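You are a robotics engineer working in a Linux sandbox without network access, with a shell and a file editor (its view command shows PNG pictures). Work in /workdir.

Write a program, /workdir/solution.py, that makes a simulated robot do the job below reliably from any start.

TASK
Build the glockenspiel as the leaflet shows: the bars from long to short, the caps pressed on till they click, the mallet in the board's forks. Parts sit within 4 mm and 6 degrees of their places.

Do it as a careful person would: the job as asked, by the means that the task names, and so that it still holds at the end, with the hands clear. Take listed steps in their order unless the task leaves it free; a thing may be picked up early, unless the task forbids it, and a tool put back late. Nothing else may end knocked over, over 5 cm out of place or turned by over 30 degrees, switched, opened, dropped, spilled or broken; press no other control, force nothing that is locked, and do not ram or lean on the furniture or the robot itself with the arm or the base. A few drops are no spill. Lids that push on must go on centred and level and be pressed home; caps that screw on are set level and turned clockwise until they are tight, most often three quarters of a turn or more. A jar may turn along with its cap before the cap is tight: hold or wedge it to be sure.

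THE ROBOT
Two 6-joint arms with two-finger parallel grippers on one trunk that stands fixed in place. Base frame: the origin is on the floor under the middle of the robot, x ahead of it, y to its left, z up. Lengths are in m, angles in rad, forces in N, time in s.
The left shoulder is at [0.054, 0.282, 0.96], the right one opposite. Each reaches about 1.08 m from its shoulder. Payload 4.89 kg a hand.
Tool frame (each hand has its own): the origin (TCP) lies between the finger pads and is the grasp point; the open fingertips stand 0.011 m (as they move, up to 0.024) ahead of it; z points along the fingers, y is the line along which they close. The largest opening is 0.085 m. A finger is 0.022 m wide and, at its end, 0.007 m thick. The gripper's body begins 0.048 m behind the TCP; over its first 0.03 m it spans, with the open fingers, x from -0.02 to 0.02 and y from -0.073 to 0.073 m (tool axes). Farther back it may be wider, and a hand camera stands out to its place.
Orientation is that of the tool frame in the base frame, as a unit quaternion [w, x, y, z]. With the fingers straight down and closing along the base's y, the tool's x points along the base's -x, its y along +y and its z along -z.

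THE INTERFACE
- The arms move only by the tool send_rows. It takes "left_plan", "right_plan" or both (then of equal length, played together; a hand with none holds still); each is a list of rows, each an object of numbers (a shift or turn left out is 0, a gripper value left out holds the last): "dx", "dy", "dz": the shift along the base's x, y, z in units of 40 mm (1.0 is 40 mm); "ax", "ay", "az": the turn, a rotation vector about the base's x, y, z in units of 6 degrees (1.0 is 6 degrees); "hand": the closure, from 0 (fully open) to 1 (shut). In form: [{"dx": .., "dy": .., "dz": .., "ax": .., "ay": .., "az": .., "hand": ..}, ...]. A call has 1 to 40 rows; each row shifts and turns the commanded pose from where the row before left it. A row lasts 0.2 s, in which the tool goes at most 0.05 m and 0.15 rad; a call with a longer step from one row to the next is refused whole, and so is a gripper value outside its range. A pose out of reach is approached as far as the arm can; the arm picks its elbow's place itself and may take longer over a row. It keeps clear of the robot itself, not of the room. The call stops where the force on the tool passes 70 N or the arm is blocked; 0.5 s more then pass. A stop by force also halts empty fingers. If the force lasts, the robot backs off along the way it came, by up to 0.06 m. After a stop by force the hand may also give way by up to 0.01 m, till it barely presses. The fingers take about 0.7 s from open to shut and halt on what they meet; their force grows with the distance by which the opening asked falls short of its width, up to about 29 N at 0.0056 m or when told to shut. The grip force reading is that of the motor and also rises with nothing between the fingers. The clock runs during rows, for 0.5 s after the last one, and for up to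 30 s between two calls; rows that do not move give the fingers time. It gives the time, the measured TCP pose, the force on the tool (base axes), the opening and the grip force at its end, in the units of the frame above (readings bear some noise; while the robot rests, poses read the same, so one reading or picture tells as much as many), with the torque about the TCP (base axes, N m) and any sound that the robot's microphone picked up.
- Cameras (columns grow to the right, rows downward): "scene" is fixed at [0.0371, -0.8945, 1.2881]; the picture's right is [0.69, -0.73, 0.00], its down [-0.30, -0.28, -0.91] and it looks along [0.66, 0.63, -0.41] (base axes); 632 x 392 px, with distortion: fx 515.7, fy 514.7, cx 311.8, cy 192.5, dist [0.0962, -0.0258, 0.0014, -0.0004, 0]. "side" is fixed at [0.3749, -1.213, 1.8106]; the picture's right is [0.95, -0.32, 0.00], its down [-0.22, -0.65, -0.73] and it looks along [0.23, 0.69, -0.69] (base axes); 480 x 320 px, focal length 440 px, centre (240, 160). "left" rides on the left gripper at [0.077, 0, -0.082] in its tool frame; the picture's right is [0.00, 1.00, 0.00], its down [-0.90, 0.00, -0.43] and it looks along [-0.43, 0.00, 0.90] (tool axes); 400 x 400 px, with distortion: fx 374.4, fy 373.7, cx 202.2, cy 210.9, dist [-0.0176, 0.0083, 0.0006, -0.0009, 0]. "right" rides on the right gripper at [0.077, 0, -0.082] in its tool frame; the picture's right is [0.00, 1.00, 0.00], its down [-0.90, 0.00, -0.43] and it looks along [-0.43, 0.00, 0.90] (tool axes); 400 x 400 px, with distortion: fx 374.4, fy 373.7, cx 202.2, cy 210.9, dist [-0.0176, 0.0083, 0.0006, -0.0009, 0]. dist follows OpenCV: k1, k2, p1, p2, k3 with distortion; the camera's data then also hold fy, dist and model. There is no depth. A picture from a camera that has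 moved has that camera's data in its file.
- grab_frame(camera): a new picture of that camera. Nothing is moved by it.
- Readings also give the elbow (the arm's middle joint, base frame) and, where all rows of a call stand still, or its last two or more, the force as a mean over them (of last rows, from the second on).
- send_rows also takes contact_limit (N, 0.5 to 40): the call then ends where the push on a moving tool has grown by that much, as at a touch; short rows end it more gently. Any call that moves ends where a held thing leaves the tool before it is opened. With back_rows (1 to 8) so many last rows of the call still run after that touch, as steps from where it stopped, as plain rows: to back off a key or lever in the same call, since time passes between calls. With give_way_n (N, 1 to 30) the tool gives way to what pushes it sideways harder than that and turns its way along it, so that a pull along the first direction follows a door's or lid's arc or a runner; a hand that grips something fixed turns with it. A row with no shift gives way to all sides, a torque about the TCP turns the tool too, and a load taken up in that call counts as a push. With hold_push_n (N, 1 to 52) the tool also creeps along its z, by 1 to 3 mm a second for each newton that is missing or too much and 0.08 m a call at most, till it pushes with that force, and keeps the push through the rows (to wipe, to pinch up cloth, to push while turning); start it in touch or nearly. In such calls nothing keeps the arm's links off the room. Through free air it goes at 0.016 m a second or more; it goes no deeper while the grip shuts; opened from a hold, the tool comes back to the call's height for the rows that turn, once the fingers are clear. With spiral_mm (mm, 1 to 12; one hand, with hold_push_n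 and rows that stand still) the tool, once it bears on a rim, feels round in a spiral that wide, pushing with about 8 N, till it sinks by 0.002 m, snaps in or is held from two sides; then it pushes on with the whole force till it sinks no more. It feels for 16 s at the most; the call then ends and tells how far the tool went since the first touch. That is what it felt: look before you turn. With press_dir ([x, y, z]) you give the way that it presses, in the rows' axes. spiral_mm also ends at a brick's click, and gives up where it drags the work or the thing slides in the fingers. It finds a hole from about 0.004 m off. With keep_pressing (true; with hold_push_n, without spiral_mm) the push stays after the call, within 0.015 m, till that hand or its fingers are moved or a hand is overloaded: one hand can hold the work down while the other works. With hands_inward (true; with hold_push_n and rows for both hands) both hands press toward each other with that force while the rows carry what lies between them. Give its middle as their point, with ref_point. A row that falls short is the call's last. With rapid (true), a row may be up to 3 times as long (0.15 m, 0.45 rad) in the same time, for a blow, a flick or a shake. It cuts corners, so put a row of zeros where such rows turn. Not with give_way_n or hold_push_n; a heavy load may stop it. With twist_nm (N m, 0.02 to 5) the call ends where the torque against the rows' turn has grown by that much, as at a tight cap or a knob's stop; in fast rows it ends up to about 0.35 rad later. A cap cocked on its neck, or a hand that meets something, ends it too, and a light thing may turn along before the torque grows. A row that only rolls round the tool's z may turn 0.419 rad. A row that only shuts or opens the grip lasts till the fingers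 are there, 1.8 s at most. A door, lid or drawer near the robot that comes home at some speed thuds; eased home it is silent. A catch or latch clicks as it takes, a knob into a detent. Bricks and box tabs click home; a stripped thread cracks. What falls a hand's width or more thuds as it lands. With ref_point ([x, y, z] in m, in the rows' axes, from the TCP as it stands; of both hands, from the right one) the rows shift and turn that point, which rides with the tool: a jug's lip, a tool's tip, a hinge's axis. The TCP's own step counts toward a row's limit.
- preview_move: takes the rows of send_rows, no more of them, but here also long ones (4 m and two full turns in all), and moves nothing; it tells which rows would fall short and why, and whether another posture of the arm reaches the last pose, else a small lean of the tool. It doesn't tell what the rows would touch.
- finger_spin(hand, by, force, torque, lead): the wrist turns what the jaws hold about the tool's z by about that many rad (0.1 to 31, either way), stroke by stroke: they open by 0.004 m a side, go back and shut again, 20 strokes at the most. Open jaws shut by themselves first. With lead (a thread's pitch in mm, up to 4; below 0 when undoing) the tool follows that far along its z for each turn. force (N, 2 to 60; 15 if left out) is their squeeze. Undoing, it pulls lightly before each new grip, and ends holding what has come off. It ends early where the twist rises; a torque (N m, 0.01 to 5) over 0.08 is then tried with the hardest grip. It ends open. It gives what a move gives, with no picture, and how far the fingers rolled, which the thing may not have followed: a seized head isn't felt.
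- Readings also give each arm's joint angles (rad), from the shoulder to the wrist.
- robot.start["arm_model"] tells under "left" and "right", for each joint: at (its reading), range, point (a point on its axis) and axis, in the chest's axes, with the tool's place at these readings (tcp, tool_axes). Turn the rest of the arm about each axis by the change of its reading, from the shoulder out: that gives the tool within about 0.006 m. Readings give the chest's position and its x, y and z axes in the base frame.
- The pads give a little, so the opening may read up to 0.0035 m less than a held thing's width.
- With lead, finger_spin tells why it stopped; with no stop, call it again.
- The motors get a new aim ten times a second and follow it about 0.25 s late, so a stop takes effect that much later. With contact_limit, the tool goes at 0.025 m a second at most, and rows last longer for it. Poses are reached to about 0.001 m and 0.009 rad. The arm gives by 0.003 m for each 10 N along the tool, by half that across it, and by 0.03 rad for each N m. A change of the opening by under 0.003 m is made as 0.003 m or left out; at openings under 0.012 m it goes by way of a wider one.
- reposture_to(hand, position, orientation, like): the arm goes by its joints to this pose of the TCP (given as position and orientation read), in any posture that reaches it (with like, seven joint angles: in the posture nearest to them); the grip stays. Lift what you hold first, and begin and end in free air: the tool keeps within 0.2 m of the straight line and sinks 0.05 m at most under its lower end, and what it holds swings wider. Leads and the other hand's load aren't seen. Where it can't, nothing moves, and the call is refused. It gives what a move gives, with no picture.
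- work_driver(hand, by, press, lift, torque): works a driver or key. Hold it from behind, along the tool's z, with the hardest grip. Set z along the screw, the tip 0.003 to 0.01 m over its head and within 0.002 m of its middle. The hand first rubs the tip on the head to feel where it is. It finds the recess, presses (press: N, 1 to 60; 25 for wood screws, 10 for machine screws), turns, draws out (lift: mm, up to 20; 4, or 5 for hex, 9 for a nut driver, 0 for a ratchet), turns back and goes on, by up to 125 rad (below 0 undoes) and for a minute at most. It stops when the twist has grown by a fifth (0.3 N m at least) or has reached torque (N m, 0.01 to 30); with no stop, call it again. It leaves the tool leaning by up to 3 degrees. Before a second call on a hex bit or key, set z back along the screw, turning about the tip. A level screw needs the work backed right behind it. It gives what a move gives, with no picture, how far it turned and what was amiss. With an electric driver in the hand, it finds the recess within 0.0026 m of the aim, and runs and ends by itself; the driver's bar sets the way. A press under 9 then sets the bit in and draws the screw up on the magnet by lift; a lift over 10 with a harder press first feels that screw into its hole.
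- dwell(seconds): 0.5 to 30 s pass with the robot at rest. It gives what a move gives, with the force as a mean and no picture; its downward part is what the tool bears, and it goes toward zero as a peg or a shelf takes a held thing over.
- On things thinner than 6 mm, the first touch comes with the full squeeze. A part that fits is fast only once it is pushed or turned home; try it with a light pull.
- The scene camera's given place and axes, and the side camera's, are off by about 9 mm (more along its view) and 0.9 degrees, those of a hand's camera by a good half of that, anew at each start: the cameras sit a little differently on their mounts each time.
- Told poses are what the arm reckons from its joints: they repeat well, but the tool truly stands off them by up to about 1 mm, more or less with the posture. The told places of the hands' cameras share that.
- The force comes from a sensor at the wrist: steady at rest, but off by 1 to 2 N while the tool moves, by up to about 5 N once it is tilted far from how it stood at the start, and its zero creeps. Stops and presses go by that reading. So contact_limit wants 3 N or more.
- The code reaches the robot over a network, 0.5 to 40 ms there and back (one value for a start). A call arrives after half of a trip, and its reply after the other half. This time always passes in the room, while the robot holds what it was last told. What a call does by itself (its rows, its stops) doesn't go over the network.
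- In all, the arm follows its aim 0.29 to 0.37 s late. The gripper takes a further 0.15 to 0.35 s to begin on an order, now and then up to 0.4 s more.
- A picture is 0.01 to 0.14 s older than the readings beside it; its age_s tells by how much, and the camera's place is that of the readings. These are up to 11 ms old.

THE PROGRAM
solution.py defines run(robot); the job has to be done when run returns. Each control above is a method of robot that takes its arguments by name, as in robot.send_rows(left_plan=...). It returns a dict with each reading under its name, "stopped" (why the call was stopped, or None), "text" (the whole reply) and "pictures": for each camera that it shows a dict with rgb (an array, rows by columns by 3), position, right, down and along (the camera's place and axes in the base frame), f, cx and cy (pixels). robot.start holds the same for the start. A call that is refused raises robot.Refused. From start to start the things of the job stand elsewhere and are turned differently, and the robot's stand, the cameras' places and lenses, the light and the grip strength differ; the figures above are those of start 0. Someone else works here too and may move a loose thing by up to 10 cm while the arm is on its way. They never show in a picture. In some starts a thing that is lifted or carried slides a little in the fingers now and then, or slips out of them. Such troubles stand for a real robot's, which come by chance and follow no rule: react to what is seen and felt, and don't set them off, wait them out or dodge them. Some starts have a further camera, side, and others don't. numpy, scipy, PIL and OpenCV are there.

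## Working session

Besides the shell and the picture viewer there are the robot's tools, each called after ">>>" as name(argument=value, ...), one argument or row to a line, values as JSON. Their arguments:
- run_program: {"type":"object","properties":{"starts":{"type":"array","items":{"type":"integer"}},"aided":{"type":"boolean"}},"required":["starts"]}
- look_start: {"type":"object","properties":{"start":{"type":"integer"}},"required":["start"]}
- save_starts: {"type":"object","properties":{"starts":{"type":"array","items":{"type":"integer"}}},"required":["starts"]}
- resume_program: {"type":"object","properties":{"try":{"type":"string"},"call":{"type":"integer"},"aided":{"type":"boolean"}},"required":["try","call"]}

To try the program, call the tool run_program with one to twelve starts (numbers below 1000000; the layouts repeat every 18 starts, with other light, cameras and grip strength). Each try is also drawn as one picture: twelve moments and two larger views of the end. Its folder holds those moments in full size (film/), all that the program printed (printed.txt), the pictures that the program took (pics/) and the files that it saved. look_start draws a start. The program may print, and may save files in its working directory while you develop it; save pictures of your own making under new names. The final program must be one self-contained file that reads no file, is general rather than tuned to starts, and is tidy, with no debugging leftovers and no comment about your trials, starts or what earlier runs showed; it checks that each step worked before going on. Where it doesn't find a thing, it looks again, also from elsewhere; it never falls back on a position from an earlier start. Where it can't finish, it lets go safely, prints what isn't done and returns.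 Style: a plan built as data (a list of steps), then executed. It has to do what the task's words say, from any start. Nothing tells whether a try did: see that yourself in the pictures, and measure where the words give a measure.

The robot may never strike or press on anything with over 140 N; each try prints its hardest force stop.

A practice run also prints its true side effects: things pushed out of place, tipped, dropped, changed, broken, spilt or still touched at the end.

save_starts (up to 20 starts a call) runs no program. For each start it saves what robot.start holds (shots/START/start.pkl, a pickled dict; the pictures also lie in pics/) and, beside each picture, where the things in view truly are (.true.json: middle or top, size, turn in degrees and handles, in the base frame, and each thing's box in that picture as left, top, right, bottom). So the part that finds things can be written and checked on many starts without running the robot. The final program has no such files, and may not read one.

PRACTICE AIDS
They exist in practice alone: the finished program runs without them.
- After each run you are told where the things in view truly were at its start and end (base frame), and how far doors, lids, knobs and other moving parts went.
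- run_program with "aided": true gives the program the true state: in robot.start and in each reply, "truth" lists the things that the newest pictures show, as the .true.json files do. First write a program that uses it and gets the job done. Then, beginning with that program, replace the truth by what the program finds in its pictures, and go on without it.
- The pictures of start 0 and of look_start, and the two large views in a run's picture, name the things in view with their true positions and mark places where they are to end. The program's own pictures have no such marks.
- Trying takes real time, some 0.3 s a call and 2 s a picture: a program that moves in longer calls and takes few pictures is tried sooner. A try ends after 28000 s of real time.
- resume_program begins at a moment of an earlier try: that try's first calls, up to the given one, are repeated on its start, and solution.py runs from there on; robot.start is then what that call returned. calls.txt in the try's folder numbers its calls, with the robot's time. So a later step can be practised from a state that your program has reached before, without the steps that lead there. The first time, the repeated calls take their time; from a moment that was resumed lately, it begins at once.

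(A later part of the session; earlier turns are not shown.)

```bash
cd /workdir && cat src/h_build.py
```

```text
# ---------------------------------------------------------------- building

POISE = 22 * MM
TOUCH, HEAVIEST = 5.0, 4.0
WIPE_PUSH, FEEL_PUSH, CAP_PUSH = 8.0, 12.0, 52.0
DOWN = [0, 0, -1]
# Shifts to try where a part won't go on: first along it, where the camera tells its place least well.
NUDGES = [mm(x, y, 0) for x, y in ((0, 0), (0, 0), (1.5, 0), (-1.5, 0), (0, 1.5), (0, -1.5))]
# Where, from its seat, the camera first looks for a part over whose seat little of the instrument shows.
FIRST_SIGHTS = {"rail": mm(-PEG_X, 0, 0), "mallet": mm(60, 45, 0)}
HELD_SLACKS = {"rail": slack((2, 0.7, 0.7), (0.5, 1.5, 0.5)), "bar": slack((3, 0.7, 1.5), (1.5, 3, 0.7)),
               "cap": slack((3, 0.7, 0.4), (1, 2, 0.01)), "mallet": slack((3, 0.4, 2), (0.01, 3, 0.3))}


def sits_right(part, fit):
    most = slack((3, 2.5, 4), (90, 2.6, 1.6)) if part.kind == "mallet" else slack((3, 3, 3), (4, 3, 4))
    return bool(fit.good(0.65 if part.kind == "bar" else 0.5, 10) and np.all(np.abs(fit.off) < most))


class Builder:
    """Takes the parts and fits them, one at a time."""

    def __init__(self, bench):
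        self.bench = bench
        self.grasp = None
        self.taken_from = None  # the pose that the last part had when it was taken
        self.left_at = None  # the place where it left the hand

    # ------------------------------------------------------------ taking a part

    def easiest_grasp(self, part):
        """A grasp for the part, or None; of the caps, which are all alike, for the nearest upright one."""
        bench, goal = self.bench, self.bench.goal(part)
        alike = [cap for cap in bench.loose_caps if bench.stands_upright(cap)] if part.kind == "cap" else [part]
        for place in sorted((other.pose for other in alike), key=lambda place: apart(place[:3, 3], goal[:3, 3])):
            other = next(other for other in bench.parts if other.pose is place)
            other.pose, part.pose = part.pose, place
            if grasp := plan_grasp(part, goal, bench.arms, bench.room(without=part)):
                return grasp
        return None

    def turning_grasp(self, part):
        bench = self.bench
        return plan_turning(part, bench.clearings(part), bench.arms, bench.room(without=part))

    def homing_grasp(self, part):
        """A grasp that lays a part back where it first lay, which leaves more ways to hold it; or None."""
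        bench, home = self.bench, part.rack_pose
        if home is None or apart(home[:3, 3], part.pose[:3, 3]) < 5 * MM:
            return None
        if grasp := plan_grasp(part, home, bench.arms, bench.room(without=part)):
            grasp.path = [turned(home, grasp.seat_turn) @ inverse(grasp.held)]
        return grasp

    def choose(self, part):
        """A grasp that seats the part if there is one, or else one that lays it down better."""
        if part.kind == "cap":
            if not (grasp := self.easiest_grasp(part)):
                self.retrieve(part)
                grasp = self.easiest_grasp(part)
        else:
            if part.pose is None or part.handled and not self.bench.look_round(part):
                self.bench.search(part, self.left_at)
            lies_right = not part.face_down and tilt_of(part.pose) < 25 * DEG
            grasp = lies_right and (self.easiest_grasp(part) or self.homing_grasp(part)) or self.turning_grasp(part)
        if not grasp:
            raise Trouble(f"no hand gets at the {part.name}")
        return grasp

    def approach(self, grasp):
        part = grasp.part
        part.pose = turned(part.pose, grasp.pick_turn)
        self.bench.travel(grasp.arm, self.bench.aloft(part.pose @ inverse(grasp.held)), opening=grasp.opening)

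    def pick(self, part):
        """Take the part in hand, turning it first if it lies wrong."""
        for _ in range(7):
            grasp = self.choose(part)
            self.approach(grasp)
            view = grasp.arm.look()
            if not self.bench.confirm(part, view):
                continue
            in_doubt = part.kind == "bar" and part.handled and part.flips < 2 and not grasp.path
            if in_doubt and not shows_letter(part.pose, view):
                part.face_down = True
                continue
            self.grab(grasp)
            if not grasp.path:
                return self.see_held()
            self.turn_over()
        raise Trouble(f"the {part.name} can't be got to lie right")

    def grab(self, grasp):
        """Go down on the part from above, shut the fingers on it, and feel that it comes up alone."""
        arm, part = grasp.arm, grasp.part
        tool = part.pose @ inverse(grasp.held)
        self.bench.forget_stand(part)
        arm.misses.append(tool)
        arm.move(withdrawn(tool, 30 * MM))
        unladen = arm.burden
        if arm.move(tool, contact_limit=TOUCH) and np.linalg.norm((arm.tool - tool)[:3, 3]) > 2.5 * MM:
            raise Trouble(f"the fingers met something on their way to the {part.name}")
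        arm.grip(0.0)
        grasp.held = inverse(arm.tool) @ part.pose
        self.grasp, self.taken_from = grasp, part.pose
        part.pose, part.handled, part.face_down = None, True, False
        if not self.holding():
            self.release()
            raise Trouble(f"the fingers didn't shut on the {part.name}")
        arm.move(raised(tool, 12 * MM), pace=0.3)
        if arm.burden - unladen > HEAVIEST or not self.holding():
            arm.move(tool, pace=0.3, contact_limit=TOUCH)
            self.release()
            raise Trouble(f"the {part.name} didn't come up as it should")
        arm.misses.pop()

    def holding(self):
        grasp = self.grasp
        return (2 * MM if grasp.may_turn else grasp.width - 4.5 * MM) < grasp.arm.opening < grasp.width + 3 * MM

    def see_held(self):
        """Measure how the part lies in the hand; gives the view, less what the part hides."""
        grasp, part = self.grasp, self.grasp.part
        if not self.holding():
            raise Trouble(f"the {part.name} isn't in the hand")
        view = grasp.arm.look()
        stayed, slid = (measure(part.outline, grasp.pose, HELD_SLACKS[part.kind], [view], reaches)
                        for reaches in (NARROW, (24, *WIDE)))
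        fit = slid if slid.support > stayed.support + 0.04 and slid.found > stayed.found else stayed
        if fit.good(0.7, 7):
            grasp.held = inverse(grasp.arm.tool) @ fit.pose
        elif part.kind in ("rail", "bar"):  # a cap may not show on a dark ground, nor a ball behind the fingers
            raise Trouble(f"the {part.name} doesn't lie in the hand as it should")
        return view.behind(part.room(grasp.pose))

    # ------------------------------------------------------------ seating it

    def seat(self, height=0.0):
        """The pose that the held part has when it is this high over its seat."""
        grasp = self.grasp
        return raised(turned(self.bench.goal(grasp.part), grasp.seat_turn) @ pose(grasp.nudge), height)

    def miss(self, height):
        """How far the held part's corners are from where they would be this high over its seat: aside, and up."""
        ends = corners(self.grasp.part.boxes[0])
        off = apply(self.grasp.pose, ends) - apply(self.seat(height), ends)
        return apart(off, 0).max(), np.abs(off[:, 2]).max()

    def align(self):
        """Bring the held part right over its seat, measuring both in the same pictures."""
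        bench, grasp, arm = self.bench, self.grasp, self.grasp.arm
        first = self.seat(50 * MM) @ inverse(grasp.held)
        if grasp.part.kind in FIRST_SIGHTS:
            aim = apply(self.seat(), FIRST_SIGHTS[grasp.part.kind])
            first = shifted(first, aim - apply(first @ arm.mount, (0, -0.04, 0.24)))
        bench.travel(arm, bench.aloft(first, grasp.load), grasp.load)
        views = []
        for _ in range(4):
            views = views[:1] + [self.see_held()]
            if not bench.track(views):
                raise Trouble("the board isn't where it was")
            aside, up = self.miss(POISE)
            if aside < 0.9 * MM and up < 3 * MM:
                return
            target = self.seat(POISE) @ inverse(grasp.held)
            if aside > 10 * MM:
                bench.travel(arm, raised(target, 25 * MM), grasp.load)
            arm.settle(target, apply(grasp.held, corners(grasp.part.boxes[0])))

    def lower(self):
        """Lower the held part onto its pegs or pins; tells whether it went on."""
        grasp, arm, drop = self.grasp, self.grasp.arm, DROPS[self.grasp.part.kind]
        arm.move(raised(arm.tool, self.seat(drop)[2, 3] - grasp.pose[2, 3]), contact_limit=TOUCH)
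        if grasp.part.kind == "cap":
            if self.miss(0)[1] > 6 * MM:
                arm.send([{}] * 6, hold_push_n=FEEL_PUSH, press_dir=DOWN, spiral_mm=3)
                self.bench.track([self.see_held()])
            aside, up = self.miss(0)
            return arm.snapped or (self.holding() and aside < 4.5 * MM and up < 6 * MM)
        self.see_held()
        aside, up = self.miss(drop)
        return aside < 2.5 * MM + apart(grasp.nudge, 0) and up < 4 * MM

    def release(self):
        """Open the fingers a little and draw them up."""
        arm = self.grasp.arm
        arm.grip(max(self.grasp.width, arm.opening, 8 * MM) + RELEASE_SPARE)
        self.grasp, self.left_at = None, self.grasp.pose[:3, 3]
        arm.move(withdrawn(arm.tool, 50 * MM), pace=0.4)

    def inspect(self, part, arm):
        """Tells whether the part is seen on its seat: from where the hand is, or else from round about."""
        bench, goal = self.bench, self.bench.goal(part)
        views = [arm.look()]
        for looks in ([], SEAT_LOOKS):
            part.pose, part.fitted = goal, True
            fits = bench.track(views + bench.tour(arm, looks, goal[:3, 3]), doubted=[part])
            if fits and sits_right(part, fits[part]):
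                return True
        part.pose, part.fitted = None, False
        return False

    def fit(self, part):
        if part.fitted:
            return
        self.pick(part)
        for arm in self.bench.arms:
            arm.snapped = False
        arm = self.grasp.arm
        for self.grasp.nudge in NUDGES:
            self.align()
            if self.lower():
                break
        else:
            raise Trouble(f"the {part.name} won't go on")
        self.release()
        if not self.inspect(part, arm):
            raise Trouble(f"the {part.name} doesn't sit right")

    def touch_top(self, cap):
        """Set the shut fingertips of one hand on a cap; gives that arm."""
        top = apply(cap.pose, CAP_MIDDLE) + CAP_MIDDLE
        arm, tool = plan_press(top, self.bench.ready_arms(), self.bench.room(without=cap))
        self.bench.travel(arm, raised(tool, 15 * MM), opening=0.0)
        arm.move(raised(tool, -3 * MM), contact_limit=TOUCH)
        return arm

    def press(self, cap):
        """Press a cap home. It has to have clicked by then, since it was taken."""
        self.fit(cap)
        arm = self.touch_top(cap)
        arm.send([{}] * 8, hold_push_n=CAP_PUSH, press_dir=DOWN)
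        arm.move(raised(arm.tool, 40 * MM), pace=0.5)
        if not any(arm.snapped for arm in self.bench.arms):
            raise Trouble(f"the {cap.name} didn't click")

    def review(self):
        """Look over the whole instrument; the rails, now covered, are judged by the bars on them."""
        bench, centre = self.bench, self.bench.board.pose[:3, 3] + BARS_TOP * MM * UP
        shown = [part for part in bench.parts if part.kind != "rail"]
        views = bench.tour(bench.nearer_arm(centre), SEAT_LOOKS, centre)
        fits = bench.track(views, doubted=shown)
        amiss = [part.name for part in shown if not (fits and sits_right(part, fits[part]))]
        if amiss:
            raise Trouble("not seen in place: " + ", ".join(amiss))

    # ------------------------------------------------------------ after a mishap

    def retrieve(self, cap):
        """Find a cap, and work on it till it stands on its hole where it can be taken."""
        bench = self.bench
        for _ in range(7):
            if cap.pose is None or not bench.examine(cap):
                bench.search(cap, self.left_at)
            if bench.stands_upright(cap):
                if plan_grasp(cap, bench.goal(cap), bench.arms, bench.room(without=cap)):
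                    return
                self.draw_out(cap)
            elif grasp := self.turning_grasp(cap):
                self.approach(grasp)
                self.grab(grasp)
                self.turn_over()
            else:
                self.draw_out(cap)
        raise Trouble("a fallen cap couldn't be stood up")

    def turn_over(self):
        """Lay the held part down along its grasp's path. Only a cap is taken to stay where it is put."""
        grasp, arm = self.grasp, self.grasp.arm
        touch, *sweep = grasp.path
        arm.move(raised(arm.tool, touch[2, 3] - arm.table + 30 * MM), pace=0.4)
        self.set_down(touch, *sweep)
        grasp.part.flips += bool(sweep)
        if grasp.part.kind != "cap":
            grasp.part.pose = None

    def draw_out(self, cap):
        """Wipe a cap that the fingers can't get round out into the open."""
        middle = apply(cap.pose, CAP_MIDDLE)
        shift = way_out(middle, self.bench.room(without=cap))
        arm = self.touch_top(cap)
        self.bench.forget_stand(cap)
        cap.pose, self.left_at = None, middle + shift
        arm.send([{}] * 3, hold_push_n=WIPE_PUSH, press_dir=DOWN)
        arm.move(shifted(arm.tool, shift), pace=0.08, hold_push_n=WIPE_PUSH, press_dir=DOWN)
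        arm.move(raised(arm.tool, 40 * MM), pace=0.4)

    def regroup(self, part=None):
        """Find everything anew, and see to the caps that don't stand where they stood.

        A part that left the hand near its seat is looked for there first.
        """
        bench = self.bench
        if part and part.handled and apart(self.left_at, bench.goal(part)[:3, 3]) < 80 * MM:
            self.inspect(part, bench.nearer_arm(self.left_at))
        bench.take_stock()
        for cap in bench.loose_caps:
            if part in bench.caps and not bench.stands_upright(cap):
                try:
                    self.retrieve(cap)
                except Trouble as trouble:
                    print(f"Leaving a cap for later: {trouble}.")
                    self.put_back()

    def set_down(self, tool, *sweep):
        arm = self.grasp.arm
        self.bench.travel(arm, raised(tool, 25 * MM), self.grasp.load)
        arm.move(tool, contact_limit=TOUCH)
        if sweep:
            arm.move(*sweep, pace=0.25, contact_limit=5 * TOUCH)
        self.grasp.part.pose = self.grasp.pose
        self.release()

    def put_back(self):
        """Set down what the hand still holds where it was taken from."""
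        if self.grasp and self.grasp.arm.opening > 2 * MM:
            self.set_down(raised(self.taken_from @ inverse(self.grasp.held), -2 * MM))
        elif self.grasp:
            self.grasp, self.left_at = None, self.grasp.arm.tool[:3, 3]


# ---------------------------------------------------------------- the plan

TRIES = 7


@dataclass
class Step:
    """What is to be done, the action that does and checks it, and what goes before another try."""
    words: str
    action: callable
    subject: tuple = ()
    afresh: callable = None


def make_plan(bench, builder):
    plan = [Step("find the board", bench.find_board)]
    plan += [Step(f"calibrate the {arm.side} camera", bench.calibrate, (arm,)) for arm in bench.arms]
    plan += [Step("find the leaflet", bench.find_leaflet), Step("find the parts", bench.find_parts)]
    for part in bench.parts:
        plan.append(Step(f"fit the {part.name}", builder.fit, (part,), builder.regroup))
        if part.kind == "cap":
            plan.append(Step(f"press the {part.name} home", builder.press, (part,), builder.regroup))
    return plan + [Step("check the instrument", builder.review, (), builder.regroup)]


def carry_out(step, builder):
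    """Tells whether the step worked, at once or at a later try."""
    for attempt in range(TRIES):
        try:
            builder.put_back()
            if attempt and step.afresh:
                step.afresh(*step.subject)
            step.action(*step.subject)
            return True
        except (Trouble, builder.bench.robot.Refused) as trouble:
            print(f"Trying to {step.words}: {trouble}.")
    return False


def run(robot):
    bench = Bench(robot)
    builder = Builder(bench)
    plan = make_plan(bench, builder)
    while plan and carry_out(plan[0], builder):
        plan.pop(0)
    if plan:
        print("Not done:", "; ".join(step.words for step in plan))
    carry_out(Step("clear the hands", bench.park_all), builder)
```

```bash
cd /workdir && for r in 214 215; do echo == $r; awk '/^DROP/{n++} n>=1' runs/046_start$r/log.txt | grep -B7 -A1 -m2 "fell short" | cut -c1-230; done
```

```text
== 214
  fit candidates red rail [436] (451.8 -452.9 729.7|y90.7 t91.9) d (-0.09 3.32 0.39|1.89 -0.20 -1.09) sup 0.57 n188
  fit candidates red rail [436] (451.8 -386.2 731.1|y90.9 t91.0) d (0.76 4.75 0.75|0.96 0.64 -2.46) sup 0.57 n147
  fit candidates red rail [436] (763.1 -307.6 726.3|y-178.6 t90.0) d (1.87 -0.01 -3.54|-0.00 -2.56 0.00) sup 0.76 n46
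  fit candidates red rail [436] (761.5 -308.1 725.3|y-179.0 t90.1) d (1.63 -0.97 -0.45|0.08 -0.43 0.07) sup 0.88 n49
  fit candidates red rail [436] (826.7 -274.1 726.3|y-165.0 t90.0) d (0.05 -0.05 -0.07|-0.00 -0.08 0.01) sup 0.60 n8
   #437 travel r n9  t1261 [ 405.3 -432.6  958.3] F [-0.1, 0.2, -0.4] w85.3   
   #439 travel r n9  t1262 [ 323.  -420.5  940.8] F [-0.5, 0.8, -0.2] w85.3  {'right hand out of reach, approached as far as the arm can': "row 4 (row 4: the arm would meet the robot's body; short by 0.02 m and 0.07 rad)"} 
TROUBLE #439 the right arm didn't get through (it fell short)
   #440 travel r n13  t1266 [643.4 -92.4 997.9] F [-1.1, -0.9, -0.3] w85.3   
--
   #542 travel r n9  t1565 [ 591.3 -461.7  958.8] F [-0.6, -0.5, -0.6] w84.8   
  fit candidates red rail [543] (451.8 -458.3 729.4|y90.6 t91.8) d (-0.23 3.01 0.21|1.79 0.11 -1.15) sup 0.58 n188
  fit candidates red rail [543] (451.4 -390.2 728.4|y91.1 t91.3) d (1.57 2.06 0.13|1.24 0.85 -3.56) sup 0.61 n152
  fit candidates red rail [543] (763.8 -308.1 726.3|y-178.9 t90.0) d (1.31 -0.01 -4.19|-0.00 -2.92 0.00) sup 0.85 n49
  fit candidates red rail [543] (763.5 -308.5 726.0|y-179.1 t90.0) d (0.31 -0.31 -0.43|0.01 -0.23 0.18) sup 0.90 n49
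   #544 travel r n9  t1572 [ 404.9 -437.4  958.7] F [-0.2, 0.0, -1.1] w84.8   
   #546 travel r n9  t1573 [ 322.5 -423.9  939.6] F [-0.1, 0.5, -0.8] w84.8  {'right hand out of reach, approached as far as the arm can': "row 4 (row 4: the arm would meet the robot's body; short by 0.02 m and 0.07 rad)"} 
TROUBLE #546 the right arm didn't get through (it fell short)
   #547 travel r n13  t1576 [644.1 -94.3 998.9] F [-0.3, -1.3, -1.0] w84.8   
== 215
  fit candidates red bar's cap [232, 230] (321.8 601.0 719.0|y0.0 t0.0) d (-0.24 -1.21 0.00|-0.00 0.00 0.01) sup 0.57 n26
  fit candidates red bar's cap [230, 232] (350.2 627.7 719.0|y0.0 t0.0) d (1.12 -1.49 0.00|0.00 0.00 0.00) sup 0.59 n19
  fit candidates red bar's cap [226, 228, 232] (546.7 710.6 719.0|y-0.0 t0.0) d (-0.35 -2.59 -0.00|0.00 -0.00 -0.00) sup 0.58 n32
  fit candidates red bar's cap [237, 235, 239] (640.2 362.1 719.0|y0.0 t0.0) d (0.10 -0.08 -0.00|0.00 0.00 0.00) sup 1.00 n13
   #246 travel r n19  t440 [ 439.4 -453.8 1129. ] F [-0.2, -0.1, -0.1] w85.2   
   #247 travel l n9  t443 [297.6 622.4 963.4] F [0.0, 0.4, -0.2] w84.8   
   #249 travel l n9  t446 [260.5 568.  937.1] F [0.6, -0.8, -1.4] w84.8  {'left hand out of reach, approached as far as the arm can': "row 6 (row 6: the arm would meet the robot's body; short by 0.015 m and 0.105 rad)"} 
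TROUBLE #249 the left arm didn't get through (it fell short)
   #250 travel l n11  t448 [541.7 417.  999.5] F [-0.2, 0.2, 0.1] w84.8   
--
  fit candidates red bar's cap [272, 274] (830.1 15.5 719.0|y0.0 t0.0) d (0.95 1.21 0.00|-0.00 -0.00 0.00) sup 1.00 n26
  fit candidates red bar's cap [274, 272] (718.5 177.3 719.0|y-0.0 t0.0) d (3.42 1.01 0.02|0.00 0.00 -0.00) sup 1.00 n52
  fit candidates red bar's cap [270, 272, 274] (911.9 104.1 719.0|y-0.0 t0.0) d (1.77 -0.25 0.01|0.00 0.00 -0.00) sup 1.00 n52
  fit candidates red bar's cap [266, 264, 268] (640.1 362.0 719.0|y0.0 t0.0) d (-0.02 -0.29 -0.00|0.00 -0.00 0.00) sup 1.00 n13
   #275 travel r n19  t505 [ 437.7 -452.4 1130.7] F [-0.4, 0.2, 0.1] w85.2   
   #276 travel l n9  t508 [298.8 622.9 963. ] F [0.6, -0.1, -0.4] w84.8   
   #278 travel l n9  t510 [260.2 569.6 936.7] F [0.9, -1.3, -0.5] w84.8  {'left hand out of reach, approached as far as the arm can': "row 6 (row 6: the arm would meet the robot's body; short by 0.015 m and 0.105 rad)"} 
TROUBLE #278 the left arm didn't get through (it fell short)
   #279 travel l n11  t512 [ 541.1  416.4 1000. ] F [-0.7, 0.9, 0.8] w84.8   
```

```bash
cd /workdir && cat ev.py; python3 ev.py 046_start214 "red rail" | cut -c1-200 | head -50
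```

```text
# condensed story of one part: python3 ev.py RUN "part name" [from to]
import sys,glob,re
from dev import Run
R=Run(sys.argv[1]); pn=sys.argv[2]; L=open(R.dir+'/log.txt').read().split('\n')
i=[k for k,l in enumerate(L) if l.startswith('STEP fit the '+pn)][0]; j=min([k for k,l in enumerate(L) if l.startswith('STEP') and k>i]+[len(L)])
out=[]; last=None
for l in L[i:j]:
    m=re.match(r'   #(\d+) (\w+)',l)
    if m and m[2]=='grab' and ' n1 ' in l:
        T=[t for _,k,r in R.rec[:int(m[1])] for t in r.get('truth') or [] if t['name'].replace('felted ','')==pn]
        out.append('   #%s grab %s | truth %s'%(m[1],re.search(r'w[\d.]+',l)[0],T and (T[-1]['centre'],T[-1]['yaw'],T[-1]['tilt'])))
    elif re.match(r'plan|turning|TROUBLE|letter|DROP',l): out.append(l[:175])
    elif re.match(r'  fit (confirm|look_round)',l): out.append(re.sub(r' d \(.*\)','',l)[:120])
a,b=(int(x) for x in (sys.argv[3:5] or (0,40))); print('\n'.join(out[a:b]))
plan red rail (764.8 -259.2 719.4|y0.4 t0.0) right lean 5 cant -0 x -1 open 25 turns 0 180 0.3s
  fit confirm red rail [60] (764.9 -260.0 718.5|y0.5 t0.0) sup 0.97 n253
   #61 grab w24.8 | truth ([0.766, -0.26, 0.739], 0.0, 0)
   #62 grab w24.8 | truth ([0.766, -0.26, 0.739], 0.0, 0)
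   #63 grab w15.9 | truth ([0.766, -0.26, 0.739], 0.0, 0)
DROP #67 red rail (775.6 -231.6 782.5|y13.9 t0.5)
TROUBLE #68 (let go)
turning NONE red rail (778.4 -258.2 722.9|y2.7 t52.0) 54 7.8s
TROUBLE #160 no hand gets at the red rail
turning red rail (781.6 -250.5 731.4|y2.7 t82.5) [ 0.05 -0.99  0.13] right pick (781.9 -259.1 752.7|y-177.3 t174.0) drop (771.9 103.3 747.8|y174.3 t178.5) (771.9 103.3 747.8|y
  fit confirm red rail [240] (781.4 -251.1 731.7|y2.7 t82.5) sup 0.56 n205
  fit confirm red rail [240] (782.5 -255.6 721.9|y2.8 t66.4) sup 0.87 n245
turning red rail (781.9 -250.5 731.1|y2.6 t82.5) [ 0.05 -0.99  0.13] right pick (782.3 -259.1 752.4|y-177.4 t174.0) drop (771.8 103.2 747.8|y174.3 t178.5) (771.8 103.2 747.8|y
  fit confirm red rail [310] (781.6 -251.2 731.4|y2.7 t82.5) sup 0.54 n203
  fit confirm red rail [310] (782.4 -255.8 721.7|y2.8 t66.3) sup 0.87 n241
turning red rail (782.1 -250.6 731.7|y2.6 t83.1) [ 0.05 -0.99  0.12] right pick (782.5 -259.1 753.0|y-177.4 t174.0) drop (771.8 103.4 748.0|y174.3 t179.1) (771.8 103.4 748.0|y
  fit confirm red rail [364] (781.5 -251.1 732.0|y2.6 t83.1) sup 0.57 n213
  fit confirm red rail [364] (782.2 -255.8 721.6|y2.8 t66.2) sup 0.87 n245
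TROUBLE #439 the right arm didn't get through (it fell short)
turning red rail (782.3 -250.5 731.0|y2.7 t82.3) [ 0.05 -0.99  0.13] right pick (782.7 -258.8 755.1|y-177.3 t174.0) drop (771.7 103.2 750.6|y174.3 t178.3) (771.7 103.2 750.6|y
  fit confirm red rail [477] (782.0 -251.3 731.4|y2.7 t82.3) sup 0.53 n197
  fit confirm red rail [477] (782.4 -255.9 721.5|y2.8 t66.0) sup 0.85 n238
TROUBLE #546 the right arm didn't get through (it fell short)
turning red rail (781.2 -250.6 731.0|y2.6 t82.1) [ 0.05 -0.99  0.14] right pick (781.5 -259.2 752.4|y-177.4 t174.0) drop (772.0 103.3 747.8|y174.3 t178.1) (772.0 103.3 747.8|y
  fit confirm red rail [626] (781.0 -251.2 731.4|y2.7 t82.1) sup 0.55 n205
  fit confirm red rail [626] (782.3 -255.7 721.3|y2.8 t66.4) sup 0.87 n245
TROUBLE #747 the right arm didn't get through (it fell short)
TROUBLE #842 the right arm didn't get through (it fell short)
turning red rail (782.3 -250.5 731.2|y2.7 t82.8) [ 0.05 -0.99  0.13] right pick (782.6 -259.0 752.5|y-177.3 t174.0) drop (771.8 103.3 747.9|y174.3 t178.8) (771.8 103.3 747.9|y
  fit confirm red rail [880] (781.7 -251.0 731.5|y2.6 t82.8) sup 0.54 n203
  fit confirm red rail [880] (782.2 -255.8 721.6|y2.8 t65.7) sup 0.89 n251
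TROUBLE #955 the right arm didn't get through (it fell short)
```

```bash
cd /workdir && python3 ev.py 046_start207 "teal bar" | cut -c1-200 | tail -32; echo; python3 ev.py 046_start216 "mallet" | cut -c1-220 | grep -v "candidates" | head -40
```

```text
plan teal bar (930.1 180.6 731.6|y160.1 t0.0) left lean 20 cant -0 x -3 open 41 turns 180 0 0.1s
  fit confirm teal bar [459] (929.5 180.4 731.7|y-19.9 t0.0) sup 1.00 n174
   #460 grab w40.9 | truth ([0.929, 0.181, 0.734], -110.0, 0)
   #461 grab w40.9 | truth ([0.929, 0.181, 0.734], -110.0, 0)
   #462 grab w24.9 | truth ([0.929, 0.181, 0.735], -110.0, 0)
   #463 grab w24.9 | truth ([0.929, 0.18, 0.746], -110.0, 0)
DROP #466 teal bar (898.9 79.5 792.6|y-50.7 t0.4)
TROUBLE #467 (let go)
plan teal bar NONE (912.0 122.1 719.1|y3.9 t0.6)
plan teal bar NONE (912.0 122.1 719.1|y3.9 t0.6)
turning NONE teal bar (912.0 122.1 719.1|y3.9 t0.6) 357 3.0s
TROUBLE #499 no hand gets at the teal bar
plan teal bar NONE (912.1 122.0 719.0|y3.9 t0.6)
plan teal bar NONE (912.1 122.0 719.0|y3.9 t0.6)
turning NONE teal bar (912.1 122.0 719.0|y3.9 t0.6) 359 3.5s
TROUBLE #531 no hand gets at the teal bar
plan teal bar NONE (911.9 122.2 719.3|y3.9 t0.4)
plan teal bar NONE (911.9 122.2 719.3|y3.9 t0.4)
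turning NONE teal bar (911.9 122.2 719.3|y3.9 t0.4) 357 3.3s
TROUBLE #563 no hand gets at the teal bar
plan teal bar NONE (912.2 122.2 719.1|y3.9 t0.3)
plan teal bar NONE (912.2 122.2 719.1|y3.9 t0.3)
turning NONE teal bar (912.2 122.2 719.1|y3.9 t0.3) 357 3.0s
TROUBLE #595 no hand gets at the teal bar
plan teal bar NONE (911.8 122.2 719.6|y3.8 t0.3)
plan teal bar NONE (911.8 122.2 719.6|y3.8 t0.3)
turning NONE teal bar (911.8 122.2 719.6|y3.8 t0.3) 355 3.5s
TROUBLE #627 no hand gets at the teal bar
plan teal bar NONE (911.9 122.2 719.3|y3.9 t0.4)
plan teal bar NONE (911.9 122.2 719.3|y3.9 t0.4)
turning NONE teal bar (911.9 122.2 719.3|y3.9 t0.4) 357 2.9s
TROUBLE #659 no hand gets at the teal bar

plan mallet (660.6 -12.0 739.9|y-95.4 t0.0) right lean 5 cant -0 x 33 open 23 turns 0 0 0.2s
  fit confirm mallet [1521] (661.0 -13.3 742.2|y-94.9 t0.0) sup 0.97 n34
   #1522 grab w22.9 | truth ([0.662, -0.013, 0.741], -96.0, 9)
   #1523 grab w22.9 | truth ([0.662, -0.013, 0.741], -96.0, 9)
   #1524 grab w6.8 | truth ([0.661, -0.013, 0.742], -95.0, 9)
   #1525 grab w6.8 | truth ([0.66, -0.013, 0.752], -95.0, 10)
DROP #1528 mallet (734.6 -86.3 796.5|y-93.6 t0.1)
TROUBLE #1529 (let go)
plan mallet NONE (674.0 -55.9 728.3|y-116.7 t0.5)
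plan mallet NONE (674.0 -55.9 728.3|y-116.7 t0.5)
turning mallet (674.0 -55.9 728.3|y-116.7 t0.5) [0.   0.01 1.  ] right pick (679.0 -45.9 749.0|y-116.7 t179.5) drop (742.8 -323.1 751.7|y173.7 t180.0) (742.8 -323.1 751.7|y173
  fit confirm mallet [1570] (674.0 -55.9 731.7|y-116.7 t0.0) sup 0.50 n1
  fit confirm mallet [1570] (674.0 -55.9 731.7|y-116.7 t0.0) sup 0.50 n1
plan mallet NONE (674.8 -56.6 730.6|y-116.8 t1.0)
plan mallet NONE (674.8 -56.6 730.6|y-116.8 t1.0)
turning mallet (674.8 -56.6 730.6|y-116.8 t1.0) [0.01 0.02 1.  ] right pick (679.9 -46.5 748.4|y-116.8 t179.0) drop (743.5 -323.3 751.2|y173.7 t180.0) (743.5 -323.3 751.2|y173
  fit confirm mallet [1586] (675.3 -59.0 731.8|y-115.5 t0.0) sup 1.00 n4
  fit confirm mallet [1586] (675.5 -59.0 731.7|y-115.5 t0.0) sup 1.00 n4
plan mallet NONE (674.7 -56.7 730.7|y-116.7 t1.0)
plan mallet NONE (674.7 -56.7 730.7|y-116.7 t1.0)
turning mallet (674.7 -56.7 730.7|y-116.7 t1.0) [0.01 0.02 1.  ] right pick (679.8 -46.6 748.5|y-116.7 t179.0) drop (743.5 -323.2 751.2|y173.7 t180.0) (743.5 -323.2 751.2|y173
  fit confirm mallet [1602] (674.7 -56.7 731.7|y-116.7 t0.0) sup 0.00 n0
  fit confirm mallet [1602] (674.7 -56.7 731.7|y-116.7 t0.0) sup 0.00 n0
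plan mallet NONE (674.8 -56.8 730.8|y-116.9 t1.0)
plan mallet NONE (674.8 -56.8 730.8|y-116.9 t1.0)
turning mallet (674.8 -56.8 730.8|y-116.9 t1.0) [0.01 0.02 1.  ] right pick (679.9 -46.7 748.6|y-116.9 t179.0) drop (743.3 -323.3 751.2|y173.7 t180.0) (743.3 -323.3 751.2|y173
  fit confirm mallet [1618] (674.8 -56.8 731.7|y-116.9 t0.0) sup 0.00 n0
  fit confirm mallet [1618] (675.5 -58.3 731.8|y-116.9 t0.0) sup 1.00 n2
plan mallet NONE (674.4 -56.6 731.3|y-116.6 t0.5)
plan mallet NONE (674.4 -56.6 731.3|y-116.6 t0.5)
turning mallet (674.4 -56.6 731.3|y-116.6 t0.5) [0.   0.01 1.  ] right pick (679.4 -46.6 749.2|y-116.6 t179.5) drop (743.2 -323.3 751.2|y173.7 t180.0) (743.2 -323.3 751.2|y173
  fit confirm mallet [1634] (674.4 -56.6 731.7|y-116.6 t0.0) sup 0.00 n0
  fit confirm mallet [1634] (674.4 -56.6 731.7|y-116.6 t0.0) sup 0.00 n0
plan mallet NONE (674.7 -56.6 730.5|y-116.7 t1.0)
plan mallet NONE (674.7 -56.6 730.5|y-116.7 t1.0)
turning mallet (674.7 -56.6 730.5|y-116.7 t1.0) [0.01 0.02 1.  ] right pick (679.8 -46.4 748.3|y-116.7 t179.0) drop (743.5 -323.2 751.2|y173.7 t180.0) (743.5 -323.2 751.2|y173
  fit confirm mallet [1650] (675.8 -58.0 731.7|y-115.2 t0.0) sup 0.50 n2
  fit confirm mallet [1650] (676.3 -58.1 731.7|y-115.2 t0.0) sup 0.67 n2
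plan mallet NONE (674.7 -56.7 731.4|y-116.8 t0.5)
plan mallet NONE (674.7 -56.7 731.4|y-116.8 t0.5)
```

```bash
cd /workdir && cat dev.py | head -80; cat t100.py | head -30; cat t109.py
```

```text
import zlib,glob,pickle,json,os,sys
import numpy as np,cv2
exec(compile(''.join(open(f).read() for f in sorted(glob.glob('/workdir/src/*.py'))),'joined','exec'))
MOUNT=np.eye(4); MOUNT[:3,:3]=Rotation.from_matrix(np.array([[0,1,0],[-0.903,0,-0.43],[-0.43,0,0.903]]).T).as_matrix(); MOUNT[:3,3]=[0.077,0,-0.082]
def mkview(d,cam,w=0.085): return View(d,cam).behind([(told_pose(d)@inverse(MOUNT),b) for b in finger_boxes(w)])
def draw(view,items,sc=3,mask=False,reach=2,crop=None):
    im=cv2.resize(np.ascontiguousarray(view.picture['rgb']),None,fx=sc,fy=sc,interpolation=cv2.INTER_CUBIC)
    f=lambda p:tuple(int(round(x)) for x in np.clip((p+0.5)*sc-0.5,-5000,5000))
    fr=view.free
    if mask:
        cs,_=cv2.findContours(cv2.resize((fr<0.5).astype(np.uint8),None,fx=sc,fy=sc,interpolation=cv2.INTER_NEAREST),cv2.RETR_LIST,cv2.CHAIN_APPROX_SIMPLE); cv2.drawContours(im,cs,-1,(0,255,255),1)
    for ol,fp in items:
        eye=apply(inverse(fp),view.eye)
        for s in ol:
            for P,T,N,c in s.edges(eye):
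                for a,b in zip(view.project(apply(fp,P-T*0.0005)),view.project(apply(fp,P+T*0.0005))): cv2.line(im,f(a),f(b),(0,255,0),1)
        if reach:
            for p in sight(view,ol,fp,reach).pixels: cv2.circle(im,f(p),1,(255,0,255),-1)
    if crop is not None:
        x0,y0,x1,y1=[int(c*sc) for c in crop]; im=im[y0:y1,x0:x1]
    return im
def save(ims,cols,out='/workdir/v/a.png'):
    h=max(i.shape[0] for i in ims);w=max(i.shape[1] for i in ims)
    W=np.zeros((h*((len(ims)+cols-1)//cols),w*cols,3),np.uint8)
    for k,i in enumerate(ims): W[(k//cols)*h:(k//cols)*h+i.shape[0],(k%cols)*w:(k%cols)*w+i.shape[1]]=i
    cv2.imwrite(out,W[...,::-1])
def fmt(T): return '(%.1f %.1f %.1f | yaw %.2f tilt %.2f)'%(*(T[:3,3]*1000),np.degrees(yaw_of(T)),np.degrees(tilt_of(T)))
def fd(d): return '(%.2f %.2f %.2f | %.2f %.2f %.2f)'%(*(d[:3]*1000),*np.degrees(d[3:]))

def deser(o): return [globals()[n](**{k:(deser(v) if k=='outline' else list(zip(*v)) if k=='hiders' else v) for k,v in d.items()}) for n,d in o]
class Run:
    def __init__(s,name):
        s.dir=sorted(glob.glob('/workdir/runs/%s*'%name))[0]; s.start,s.rec=pickle.load(open(s.dir+'/rec.pkl','rb'))
        s.fits=pickle.load(open(s.dir+'/fits.pkl','rb')) if os.path.exists(s.dir+'/fits.pkl') else []
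        ps=sorted([f for f in glob.glob(s.dir+'/pics/*.png') if not os.path.basename(f).startswith('000_')],key=lambda f:int(os.path.basename(f).split('_')[0]))
        gs=[i+1 for i,c in enumerate(s.rec) if c[2]['pictures']]; s.png=dict(zip(gs,ps[-len(gs):]))
    def reply(s,n):
        r=dict(s.rec[n-1][2]); r['pictures']={c:dict(p,rgb=cv2.imread(s.png[n])[...,::-1].copy()) for c,p in r['pictures'].items()}; return r
    def pic(s,n): return list(s.reply(n)['pictures'].values())[0]
    def fit(s,n,who=None,k=-1):
        d=[f for f in s.fits if f['n']==n and (who is None or f['who']==who)][k]; return s.mk(d)
    def mk(s,d,ol=True):
        vs=[]
        for c,off,g,fr in d['views']:
            v=View(s.pic(c),Camera(off,g)); v.free=np.unpackbits(np.frombuffer(zlib.decompress(fr),np.uint8))[:v.free.size].reshape(v.free.shape).astype(np.float32); vs.append(v)
        f=Fit(deser(d['outline']) if ol else None,d['guess'],d['slack'],vs,None,d['pose'],d['count'],d['count'],d['count']/max(d['sup'],1e-3))
        f.kids=[(deser(o),p) for o,p in d.get('kids',[])]; return f
class Fake:
    Refused=KeyError
    def __init__(s,run): s.run=run; s.n=0; s.start=run.start
    def __getattr__(s,name):
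        def call(**k):
            s.n+=1
            if s.n>len(s.run.rec) or s.run.rec[s.n-1][0]!=name: raise StopIteration('replay diverged at %d'%s.n)
            return s.run.reply(s.n)
        return call
@dataclass
class Disc:
    centre: tuple
    radius: float
    cue: str = "dark"
    def edges(self, eye): yield arc(np.array(self.centre), self.radius, self.cue)
from retrack import *
def crop(v,place,half=75,sc=3):
    p=v.project(np.array(place)); im=np.pad(v.picture['rgb'],((200,200),(200,200),(0,0)))
    x,y=np.clip(p.astype(int),-100,500)+200
    return cv2.resize(im[y-half:y+half,x-half:x+half],None,fx=sc,fy=sc,interpolation=cv2.INTER_CUBIC)
def near_views(R,b,lo,hi,place,most=8):
    vs=[]
    for c in R.png:
        if lo<=c<=hi:
            side=list(R.rec[c-1][2]['pictures'])[0]
            if side=='scene': continue
            v=mkview(R.pic(c),b.arms[side=='right'].camera); v.n=c
            if np.all(np.abs(v.project(np.array(place))-v.middle)<170): vs.append(v)
    vs.sort(key=lambda v:np.linalg.norm(v.eye-place)); return vs[:most]
if __name__=='__main__':
    ims=[]
    for name,lo,hi,place in (('044_start202',208,255,(.755,.074,.728)),('044_start202',262,372,(.645,-.485,.73)),('044_start207',276,320,None)):
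        R=Run(name); b=bench_at(R,lo)
        if place is None:
            T=[t for n,k,r in R.rec[lo:hi] for t in r.get('truth') or [] if 'orange' in t['name']]; print(T[-1]); place=T[-1]['centre']
        else:
            T=[t for n,k,r in R.rec[lo:hi] for t in r.get('truth') or [] if 'yellow' in t['name']]; print(T[0],T[-1])
        vs=near_views(R,b,lo,hi,place,4); print([v.n for v in vs])
        ims+=[crop(v,place,110,1.6) for v in vs]+[np.zeros((9,9,3),np.uint8)]*(4-len(vs))
    save(ims,4)
from t104 import *
for name,pn,n,lo in (('045_start209','blue bar',586,580),('045_start214','teal bar',666,660),('045_start207','mallet',804,798),('045_start207','mallet',890,884),('045_start225','yellow bar',373,367),('045_start225','yellow bar',397,391),('045_start211','blue bar',420,414),('045_start211','blue bar',460,454),('045_start202','pink bar',671,665),('045_start211','pink bar',585,579),('045_start213','green bar',381,375),('045_start213','green bar',434,428),('044_start225','green bar',511,470),('044_start202','yellow bar',247,211)):
    R=Run(name); b=bench_at(R,n); b.busy=b.arms[0]; part=[p for p in b.parts if p.name==pn][0]; part.handled=True
    T=[t for _,k,r in R.rec[:n] for t in r.get('truth') or [] if t['name'].replace('felted ','')==pn][-1]; place=np.array(T['centre'])
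    vs=near_views(R,b,lo,n,place,12); part.pose=None
    b.busy=b.arms[vs[0].camera is b.arms[1].camera]; vs=[v for v in vs if v.camera is vs[0].camera][:3]; w=b.board.pose; tr=apart(place,w[:3,3])<0.2 and b.track(vs); print('   tracked',bool(tr),fd(difference(w,b.board.pose)))
    t=time.process_time(); ok=b.find(part,vs,place,0.25); print(name,pn,len(vs),T['centre'],T['yaw'],T['tilt'],'->',ok and fmt(part.pose),'%.1fs'%(time.process_time()-t))
    if ok and not(tilt_of(part.pose)<25*DEG and plan_grasp(part,b.goal(part),b.arms,b.room(without=part))):
        g=plan_turning(part,b.clearings(part),b.arms,b.room(without=part)); P=g and part.pose@inverse(g.held)
        print('      shift',g and ('cant %.0f lean %.0f w %.1f/%.1f'%(np.degrees(np.arcsin(P[2,1])),np.degrees(np.arcsin(P[2,0])),g.width*1000,g.opening*1000),fmt(g.path[0]@g.held)),'%.1fs'%(time.process_time()-t))
```

```bash
cd /workdir && cat src/d_finding.py
```

```text
# ---------------------------------------------------------------- finding parts

def top_view(views, cue, centre, reach, cell):
    """A level grid round `centre`, and the cue on it as the views show it; near views count most."""
    ticks = np.arange(-reach, reach, cell)
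    grid = centre + np.stack([*np.meshgrid(ticks, ticks), np.zeros((len(ticks),) * 2)], -1)
    total, weight = np.zeros((2, *grid.shape[:2]), np.float32)
    for view in views:
        pixels = view.project(grid)
        share = sample(view.free, pixels) / np.sum((grid - view.eye) ** 2, axis=-1) ** 3
        total += share * sample(view.cue(cue), pixels)
        weight += share
    return grid, total / np.maximum(weight, 1e-3)


def stencil(patch, yaw, cell):
    """Weights that take the mean over a rim round a patch from the mean over the patch."""
    rim = max(6 * MM, patch.width / 12)
    count = int(np.hypot(patch.length / 2 + rim, patch.width / 2 + rim) / cell) + 2
    x, y = np.meshgrid(*[np.arange(-count, count + 1) * cell] * 2)
    along, across = x * np.cos(yaw) + y * np.sin(yaw), y * np.cos(yaw) - x * np.sin(yaw)
    if patch.length == patch.width:
        beyond = np.hypot(x, y) - patch.width / 2
    else:
        beyond = np.maximum(np.abs(along) - patch.length / 2, np.abs(across) - patch.width / 2)
    inner, outer = ramp(-beyond, -cell / 2, cell / 2), (beyond > rim / 3) * (beyond < rim * 4 / 3)
    return np.float32(inner / inner.sum() - outer / outer.sum())


def spot(patch, views, centre, reach, most=3, least=None):
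    """The poses round `centre`, at its height, at which the patch shows best in the views."""
    cell = np.clip(reach / 230, 1.5 * MM, 3 * MM) if patch.width < 0.1 else 4 * MM
    grid, image = top_view(views, patch.colour, centre + patch.height * UP, reach, cell)
    best, best_yaw = np.full(image.shape, -1, np.float32), np.zeros(image.shape)
    for yaw in np.arange(0, np.pi, 4 * DEG) if patch.length > patch.width else [0.0]:
        score = cv2.filter2D(image, -1, stencil(patch, yaw, cell), borderType=cv2.BORDER_CONSTANT)
        best_yaw[score > best] = yaw
        best = np.maximum(best, score)
    poses = []
    while len(poses) < most and best.max() > (least or patch.least):
        peak = np.unravel_index(best.argmax(), best.shape)
        poses.append(level(grid[peak] - patch.height * UP, best_yaw[peak]))
        best[apart(grid, grid[peak]) < max(patch.width, patch.length / 4)] = -1
    return poses


def match(outline, frame, views, barred):
    """Score (0 to 1) and pose for that level shift of a cap's outline which lays it best on edges of any kind.

    The views may disagree by a millimetre or two. The `barred` shifts lead to other caps.
    """
    ticks = np.arange(-14, 14.1, 0.5) * MM
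    shifts = np.stack([*np.meshgrid(ticks, ticks), np.zeros((len(ticks),) * 2)], -1)
    total, count = np.zeros(shifts.shape[:2], np.float32), 0
    for view in views:
        score = np.zeros_like(total)
        eye = apply(inverse(frame), view.eye)
        for points, directions, _, _ in (edge for shape in outline for edge in shape.edges(eye)):
            if len(points):
                places = apply(frame, points)
                pixels = view.project(places + shifts.reshape(-1, 1, 3))
                along = unit(view.project(apply(frame, points + 1e-4 * directions)) - view.project(places))
                by_x, by_y = (sample(image, pixels) for image in view.gradient)
                across, lengthwise = (np.linalg.norm(by_x * x[:, None] + by_y * y[:, None], axis=2)
                                      for x, y in ((along[:, 1], -along[:, 0]), along.T))
                score += ramp(across - 1.5 * lengthwise, 0, 0.08).sum(1).reshape(score.shape)
                count += len(points)
        total += cv2.blur(cv2.dilate(score, cv2.getStructuringElement(cv2.MORPH_ELLIPSE, (9, 9))), (3, 3))
    for shift in barred:
        total[apart(shifts, shift) < CAPS_APART] = 0
    return total.max() / max(count, 45), shifted(frame, shifts[total >= 0.99 * total.max()].mean(0))


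def showing(views, place, most=3):
    """The nearest of the views that have this place in their picture, or nearly; all from one camera."""
    def off_middle(view):
        return np.abs(view.project(place) - view.middle)

    views = [view for view in views if np.all(off_middle(view) < 1.1 * view.middle)]
    views.sort(key=lambda view: np.linalg.norm(view.eye - place) + off_middle(view).max() / 3000)
    return [view for view in views if view.camera is views[0].camera][:most]


def stick_scores(views, ball, directions):
    """How well the views show a wooden stick with two flanks that leads to the ball in each of the directions."""
    axis = ball - np.arange(14, 192, 3)[:, None] * MM * directions[:, None]
    scores = []
    for view in views:
        aside = unit(np.cross(directions, view.eye - ball))[:, None]
        step = max(0.5 * MM, np.linalg.norm(view.eye - ball) / view.focal[0])
        image = np.log(cv2.GaussianBlur(view.rgb, (0, 0), 0.6) + 0.03)
        contrast = 1.0
        for side in (-1, 1):
            inner, outer = (sample(image, view.project(axis + side * (STICK_RADIUS + out) * aside))
                            for out in (-step, step))
            contrast *= np.sqrt(np.minimum(np.linalg.norm(cv2.blur(outer - inner, (7, 1)), axis=2), 0.4))
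        wood_or_glare = np.maximum(view.cue("wood"), ramp(view.rgb.min(2), 0.8, 0.9))
        scores.append(np.mean(sample(wood_or_glare * view.free, view.project(axis)) * contrast, axis=1))
    return np.mean(scores, axis=0)


def aim_stick(fit, swing, tilt=0.0, bias=0.0):
    """Swing and, given several views, tilt a mallet's fit about its ball, by up to so much, to where the stick shows.

    The whole swing costs the share `bias` of its score. A ball with no stick to be seen loses its support.
    """
    best, tilt = np.zeros(2), tilt * (len(fit.views) > 1)
    for step, yaw, pitch in ((DEG / 2, swing, tilt), (DEG / 8, DEG / 2, min(tilt, 2 * DEG))):
        angles = best + list(product(np.arange(-yaw, yaw + 1e-6, step), np.arange(-pitch, pitch + 1e-6, 4 * step)))
        directions = Rotation.from_euler("ZY", angles).apply((1, 0, 0)) @ fit.pose[:3, :3].T
        scores = stick_scores(fit.views, apply(fit.pose, BALL), directions)
        best = angles[np.argmax(scores * (1 - bias * np.linalg.norm(angles, axis=1) / swing))]
    fit.pose = fit.pose @ pose(BALL, Rotation.from_euler("ZY", best).as_rotvec()) @ pose(-BALL)
    fit.found *= ramp(scores.max(), 0.02, 0.08)


def aslant(bar, guess, views):
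    """The pose that the views bear out best for a bar that may lean on something; either face counts as its top.

    A slight roll counts only if it is plain, since the shiny sides may feign one.
    """
    fits = [measure(bar.side_outline, guess @ pose(turn=(roll, 0, 0)), slack((10, 10, 15), (20, 15, 6)), views,
                    (24, *WIDE)) for roll in np.array([-60, 0, 60]) * DEG]
    rolled = max(fits, key=lambda fit: fit.support).pose
    if rolled[2, 2] < 0:
        rolled = rolled @ pose(BAR_TOP * MM * UP, (np.pi, 0, 0))
    roll = np.arctan2(rolled[2, 1], rolled[2, 2])
    if abs(roll) > 25 * DEG:
        return rolled
    flat, rolled = (measure(bar.outline, rolled @ pose(turn=(back, 0, 0)), FOUND_SLACK, views) for back in (-roll, 0))
    return rolled.pose if rolled.support > flat.support + 0.05 else flat.pose


def seek_holes(fit, bar):
    """A bar with no hole to be seen loses some of its support: it may be a strip of wood or felt."""
    if not measure(bar.outline[1:], fit.pose, FIXED_SLACK, fit.views, (2,)).good(0.4, 6):
        fit.found *= 0.85 if bar.fallen(fit.pose) else 0.7


def shows_letter(bar_pose, view):
    """Tells whether a bar has its white letter up, or else so much glare that none could be seen."""
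    grid = mm(*[[(x, y, BAR_TOP) for x in np.arange(-9, 9.1, 0.5)] for y in np.arange(-7, 7.1, 0.5)])
    white = sample(view.rgb.min(2), view.project(apply(bar_pose, grid)))
    strokes = cv2.morphologyEx(np.log(white + 0.05), cv2.MORPH_TOPHAT, np.ones((9, 9)))
    return np.percentile(strokes, 92) > 0.16 or np.median(white) > 0.7


def tint(cap_pose, views):
    """How much colour the views show where a cap's middle would be; a cap has next to none."""
    ring = apply(cap_pose, CAP_MIDDLE) + arc(0, 3 * MM, "dark")[0]
    return np.median([sample(view.hsv[1], view.project(ring)[None]) for view in views])


def hole_end(cap_pose, views):
    """A cap's pose with its hole at the right end, going by the end that the views show better."""
    def facings(frame):
        return [max(1e-9, -unit(apply(inverse(frame), view.eye))[2] - 0.25) for view in views]

    def darkness(radius):
        ring = apply(shown, arc(0, radius, "dark")[0])
        shades = [sample(view.cue("dark"), view.project(ring)[None]).mean() for view in views]
        return np.average(shades, weights=facings(shown))

    other, shown = sorted((cap_pose, tipped(cap_pose, np.pi)), key=lambda frame: sum(facings(frame)))
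    return shown if darkness(MM) - darkness(3.8 * MM) > 0.3 else other


def forks_ahead(board, views):
    """The board's pose, turned half round if its forks are on the other side."""
    def roughness(frame):
        places = apply(frame, mm(*[[(x + dx, FORK_Y + dy, BOARD_TOP) for dx, dy in product(range(-11, 12), repeat=2)]
                                   for x in (-FORK_X, FORK_X)]))
        values = []
        for view in views:
            pixels = view.project(places)
            clear = sample(view.free, pixels).min(1) > 0.5
            values += list(sample(view.cue("dark"), pixels).std(1)[clear])
        return np.median(values) if values else 0.0

    return max((turned(board, turn) for turn in HALF_TURNS), key=roughness)


def standing_points(first, second):
    """Places of the marks that two views have in common."""
    sift = cv2.SIFT_create(contrastThreshold=0.02)
    images = [cv2.resize(view.picture["rgb"], None, fx=2, fy=2, interpolation=cv2.INTER_CUBIC)
              for view in (first, second)]
    marks = [sift.detectAndCompute(image, None) for image in images]
    if min(len(points) for points, _ in marks) < 10:
        return np.zeros((0, 3))
    pairs = [(a.queryIdx, a.trainIdx) for a, b in cv2.BFMatcher().knnMatch(marks[0][1], marks[1][1], k=2)
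             if a.distance < 0.75 * b.distance]
    rays = [view.rays(np.array([points[pair[k]].pt for pair in pairs]).reshape(-1, 2) / 2 - 0.25)
            for k, (view, (points, _)) in enumerate(zip((first, second), marks))]
    across, base = np.cross(*rays), second.eye - first.eye
    depth = np.sum(np.cross(base, rays[1]) * across, axis=1) / np.sum(across ** 2, axis=1)
    sound = (np.abs(unit(across) @ base) < 3 * MM) & (depth > 0.2) & (depth < 1.0)
    return (first.eye + depth[:, None] * rays[0])[sound]


def leaflet_room(points, table):
    """The room of the sheet on which most of these points lie, down to the table."""
    points = points[points[:, 2] > table + 30 * MM]
    if len(points) < 20:
        return []
    triples = points[np.random.default_rng(0).integers(len(points), size=(200, 3))]
    normals = unit(np.cross(triples[:, 1] - triples[:, 0], triples[:, 2] - triples[:, 0]))
    near = np.abs(np.einsum("tpk,tk->tp", points - triples[:, :1], normals)) < 5 * MM
    sheet = points[near[(near.sum(1) * normals.any(1)).argmax()]]
    normal = np.linalg.svd(sheet - sheet.mean(0), full_matrices=False)[2][2]
    normal *= -np.sign(normal @ (sheet.mean(0) * (1, 1, 0)))
    across = unit(np.cross(UP, normal))
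    frame = pose(sheet.mean(0))
    frame[:3, :3] = np.c_[across, np.cross(normal, across), normal]
    low, high = (np.percentile(apply(inverse(frame), sheet), share, axis=0) for share in (0.5, 99.5))
    foot = (table - frame[2, 3]) / frame[2, 1]
    margin = 20 * MM
    return [(frame, np.array([(low[0] - margin, high[0] + margin), (foot - 0.05, high[1] + margin), (-0.1, 2 * MM)]))]
```

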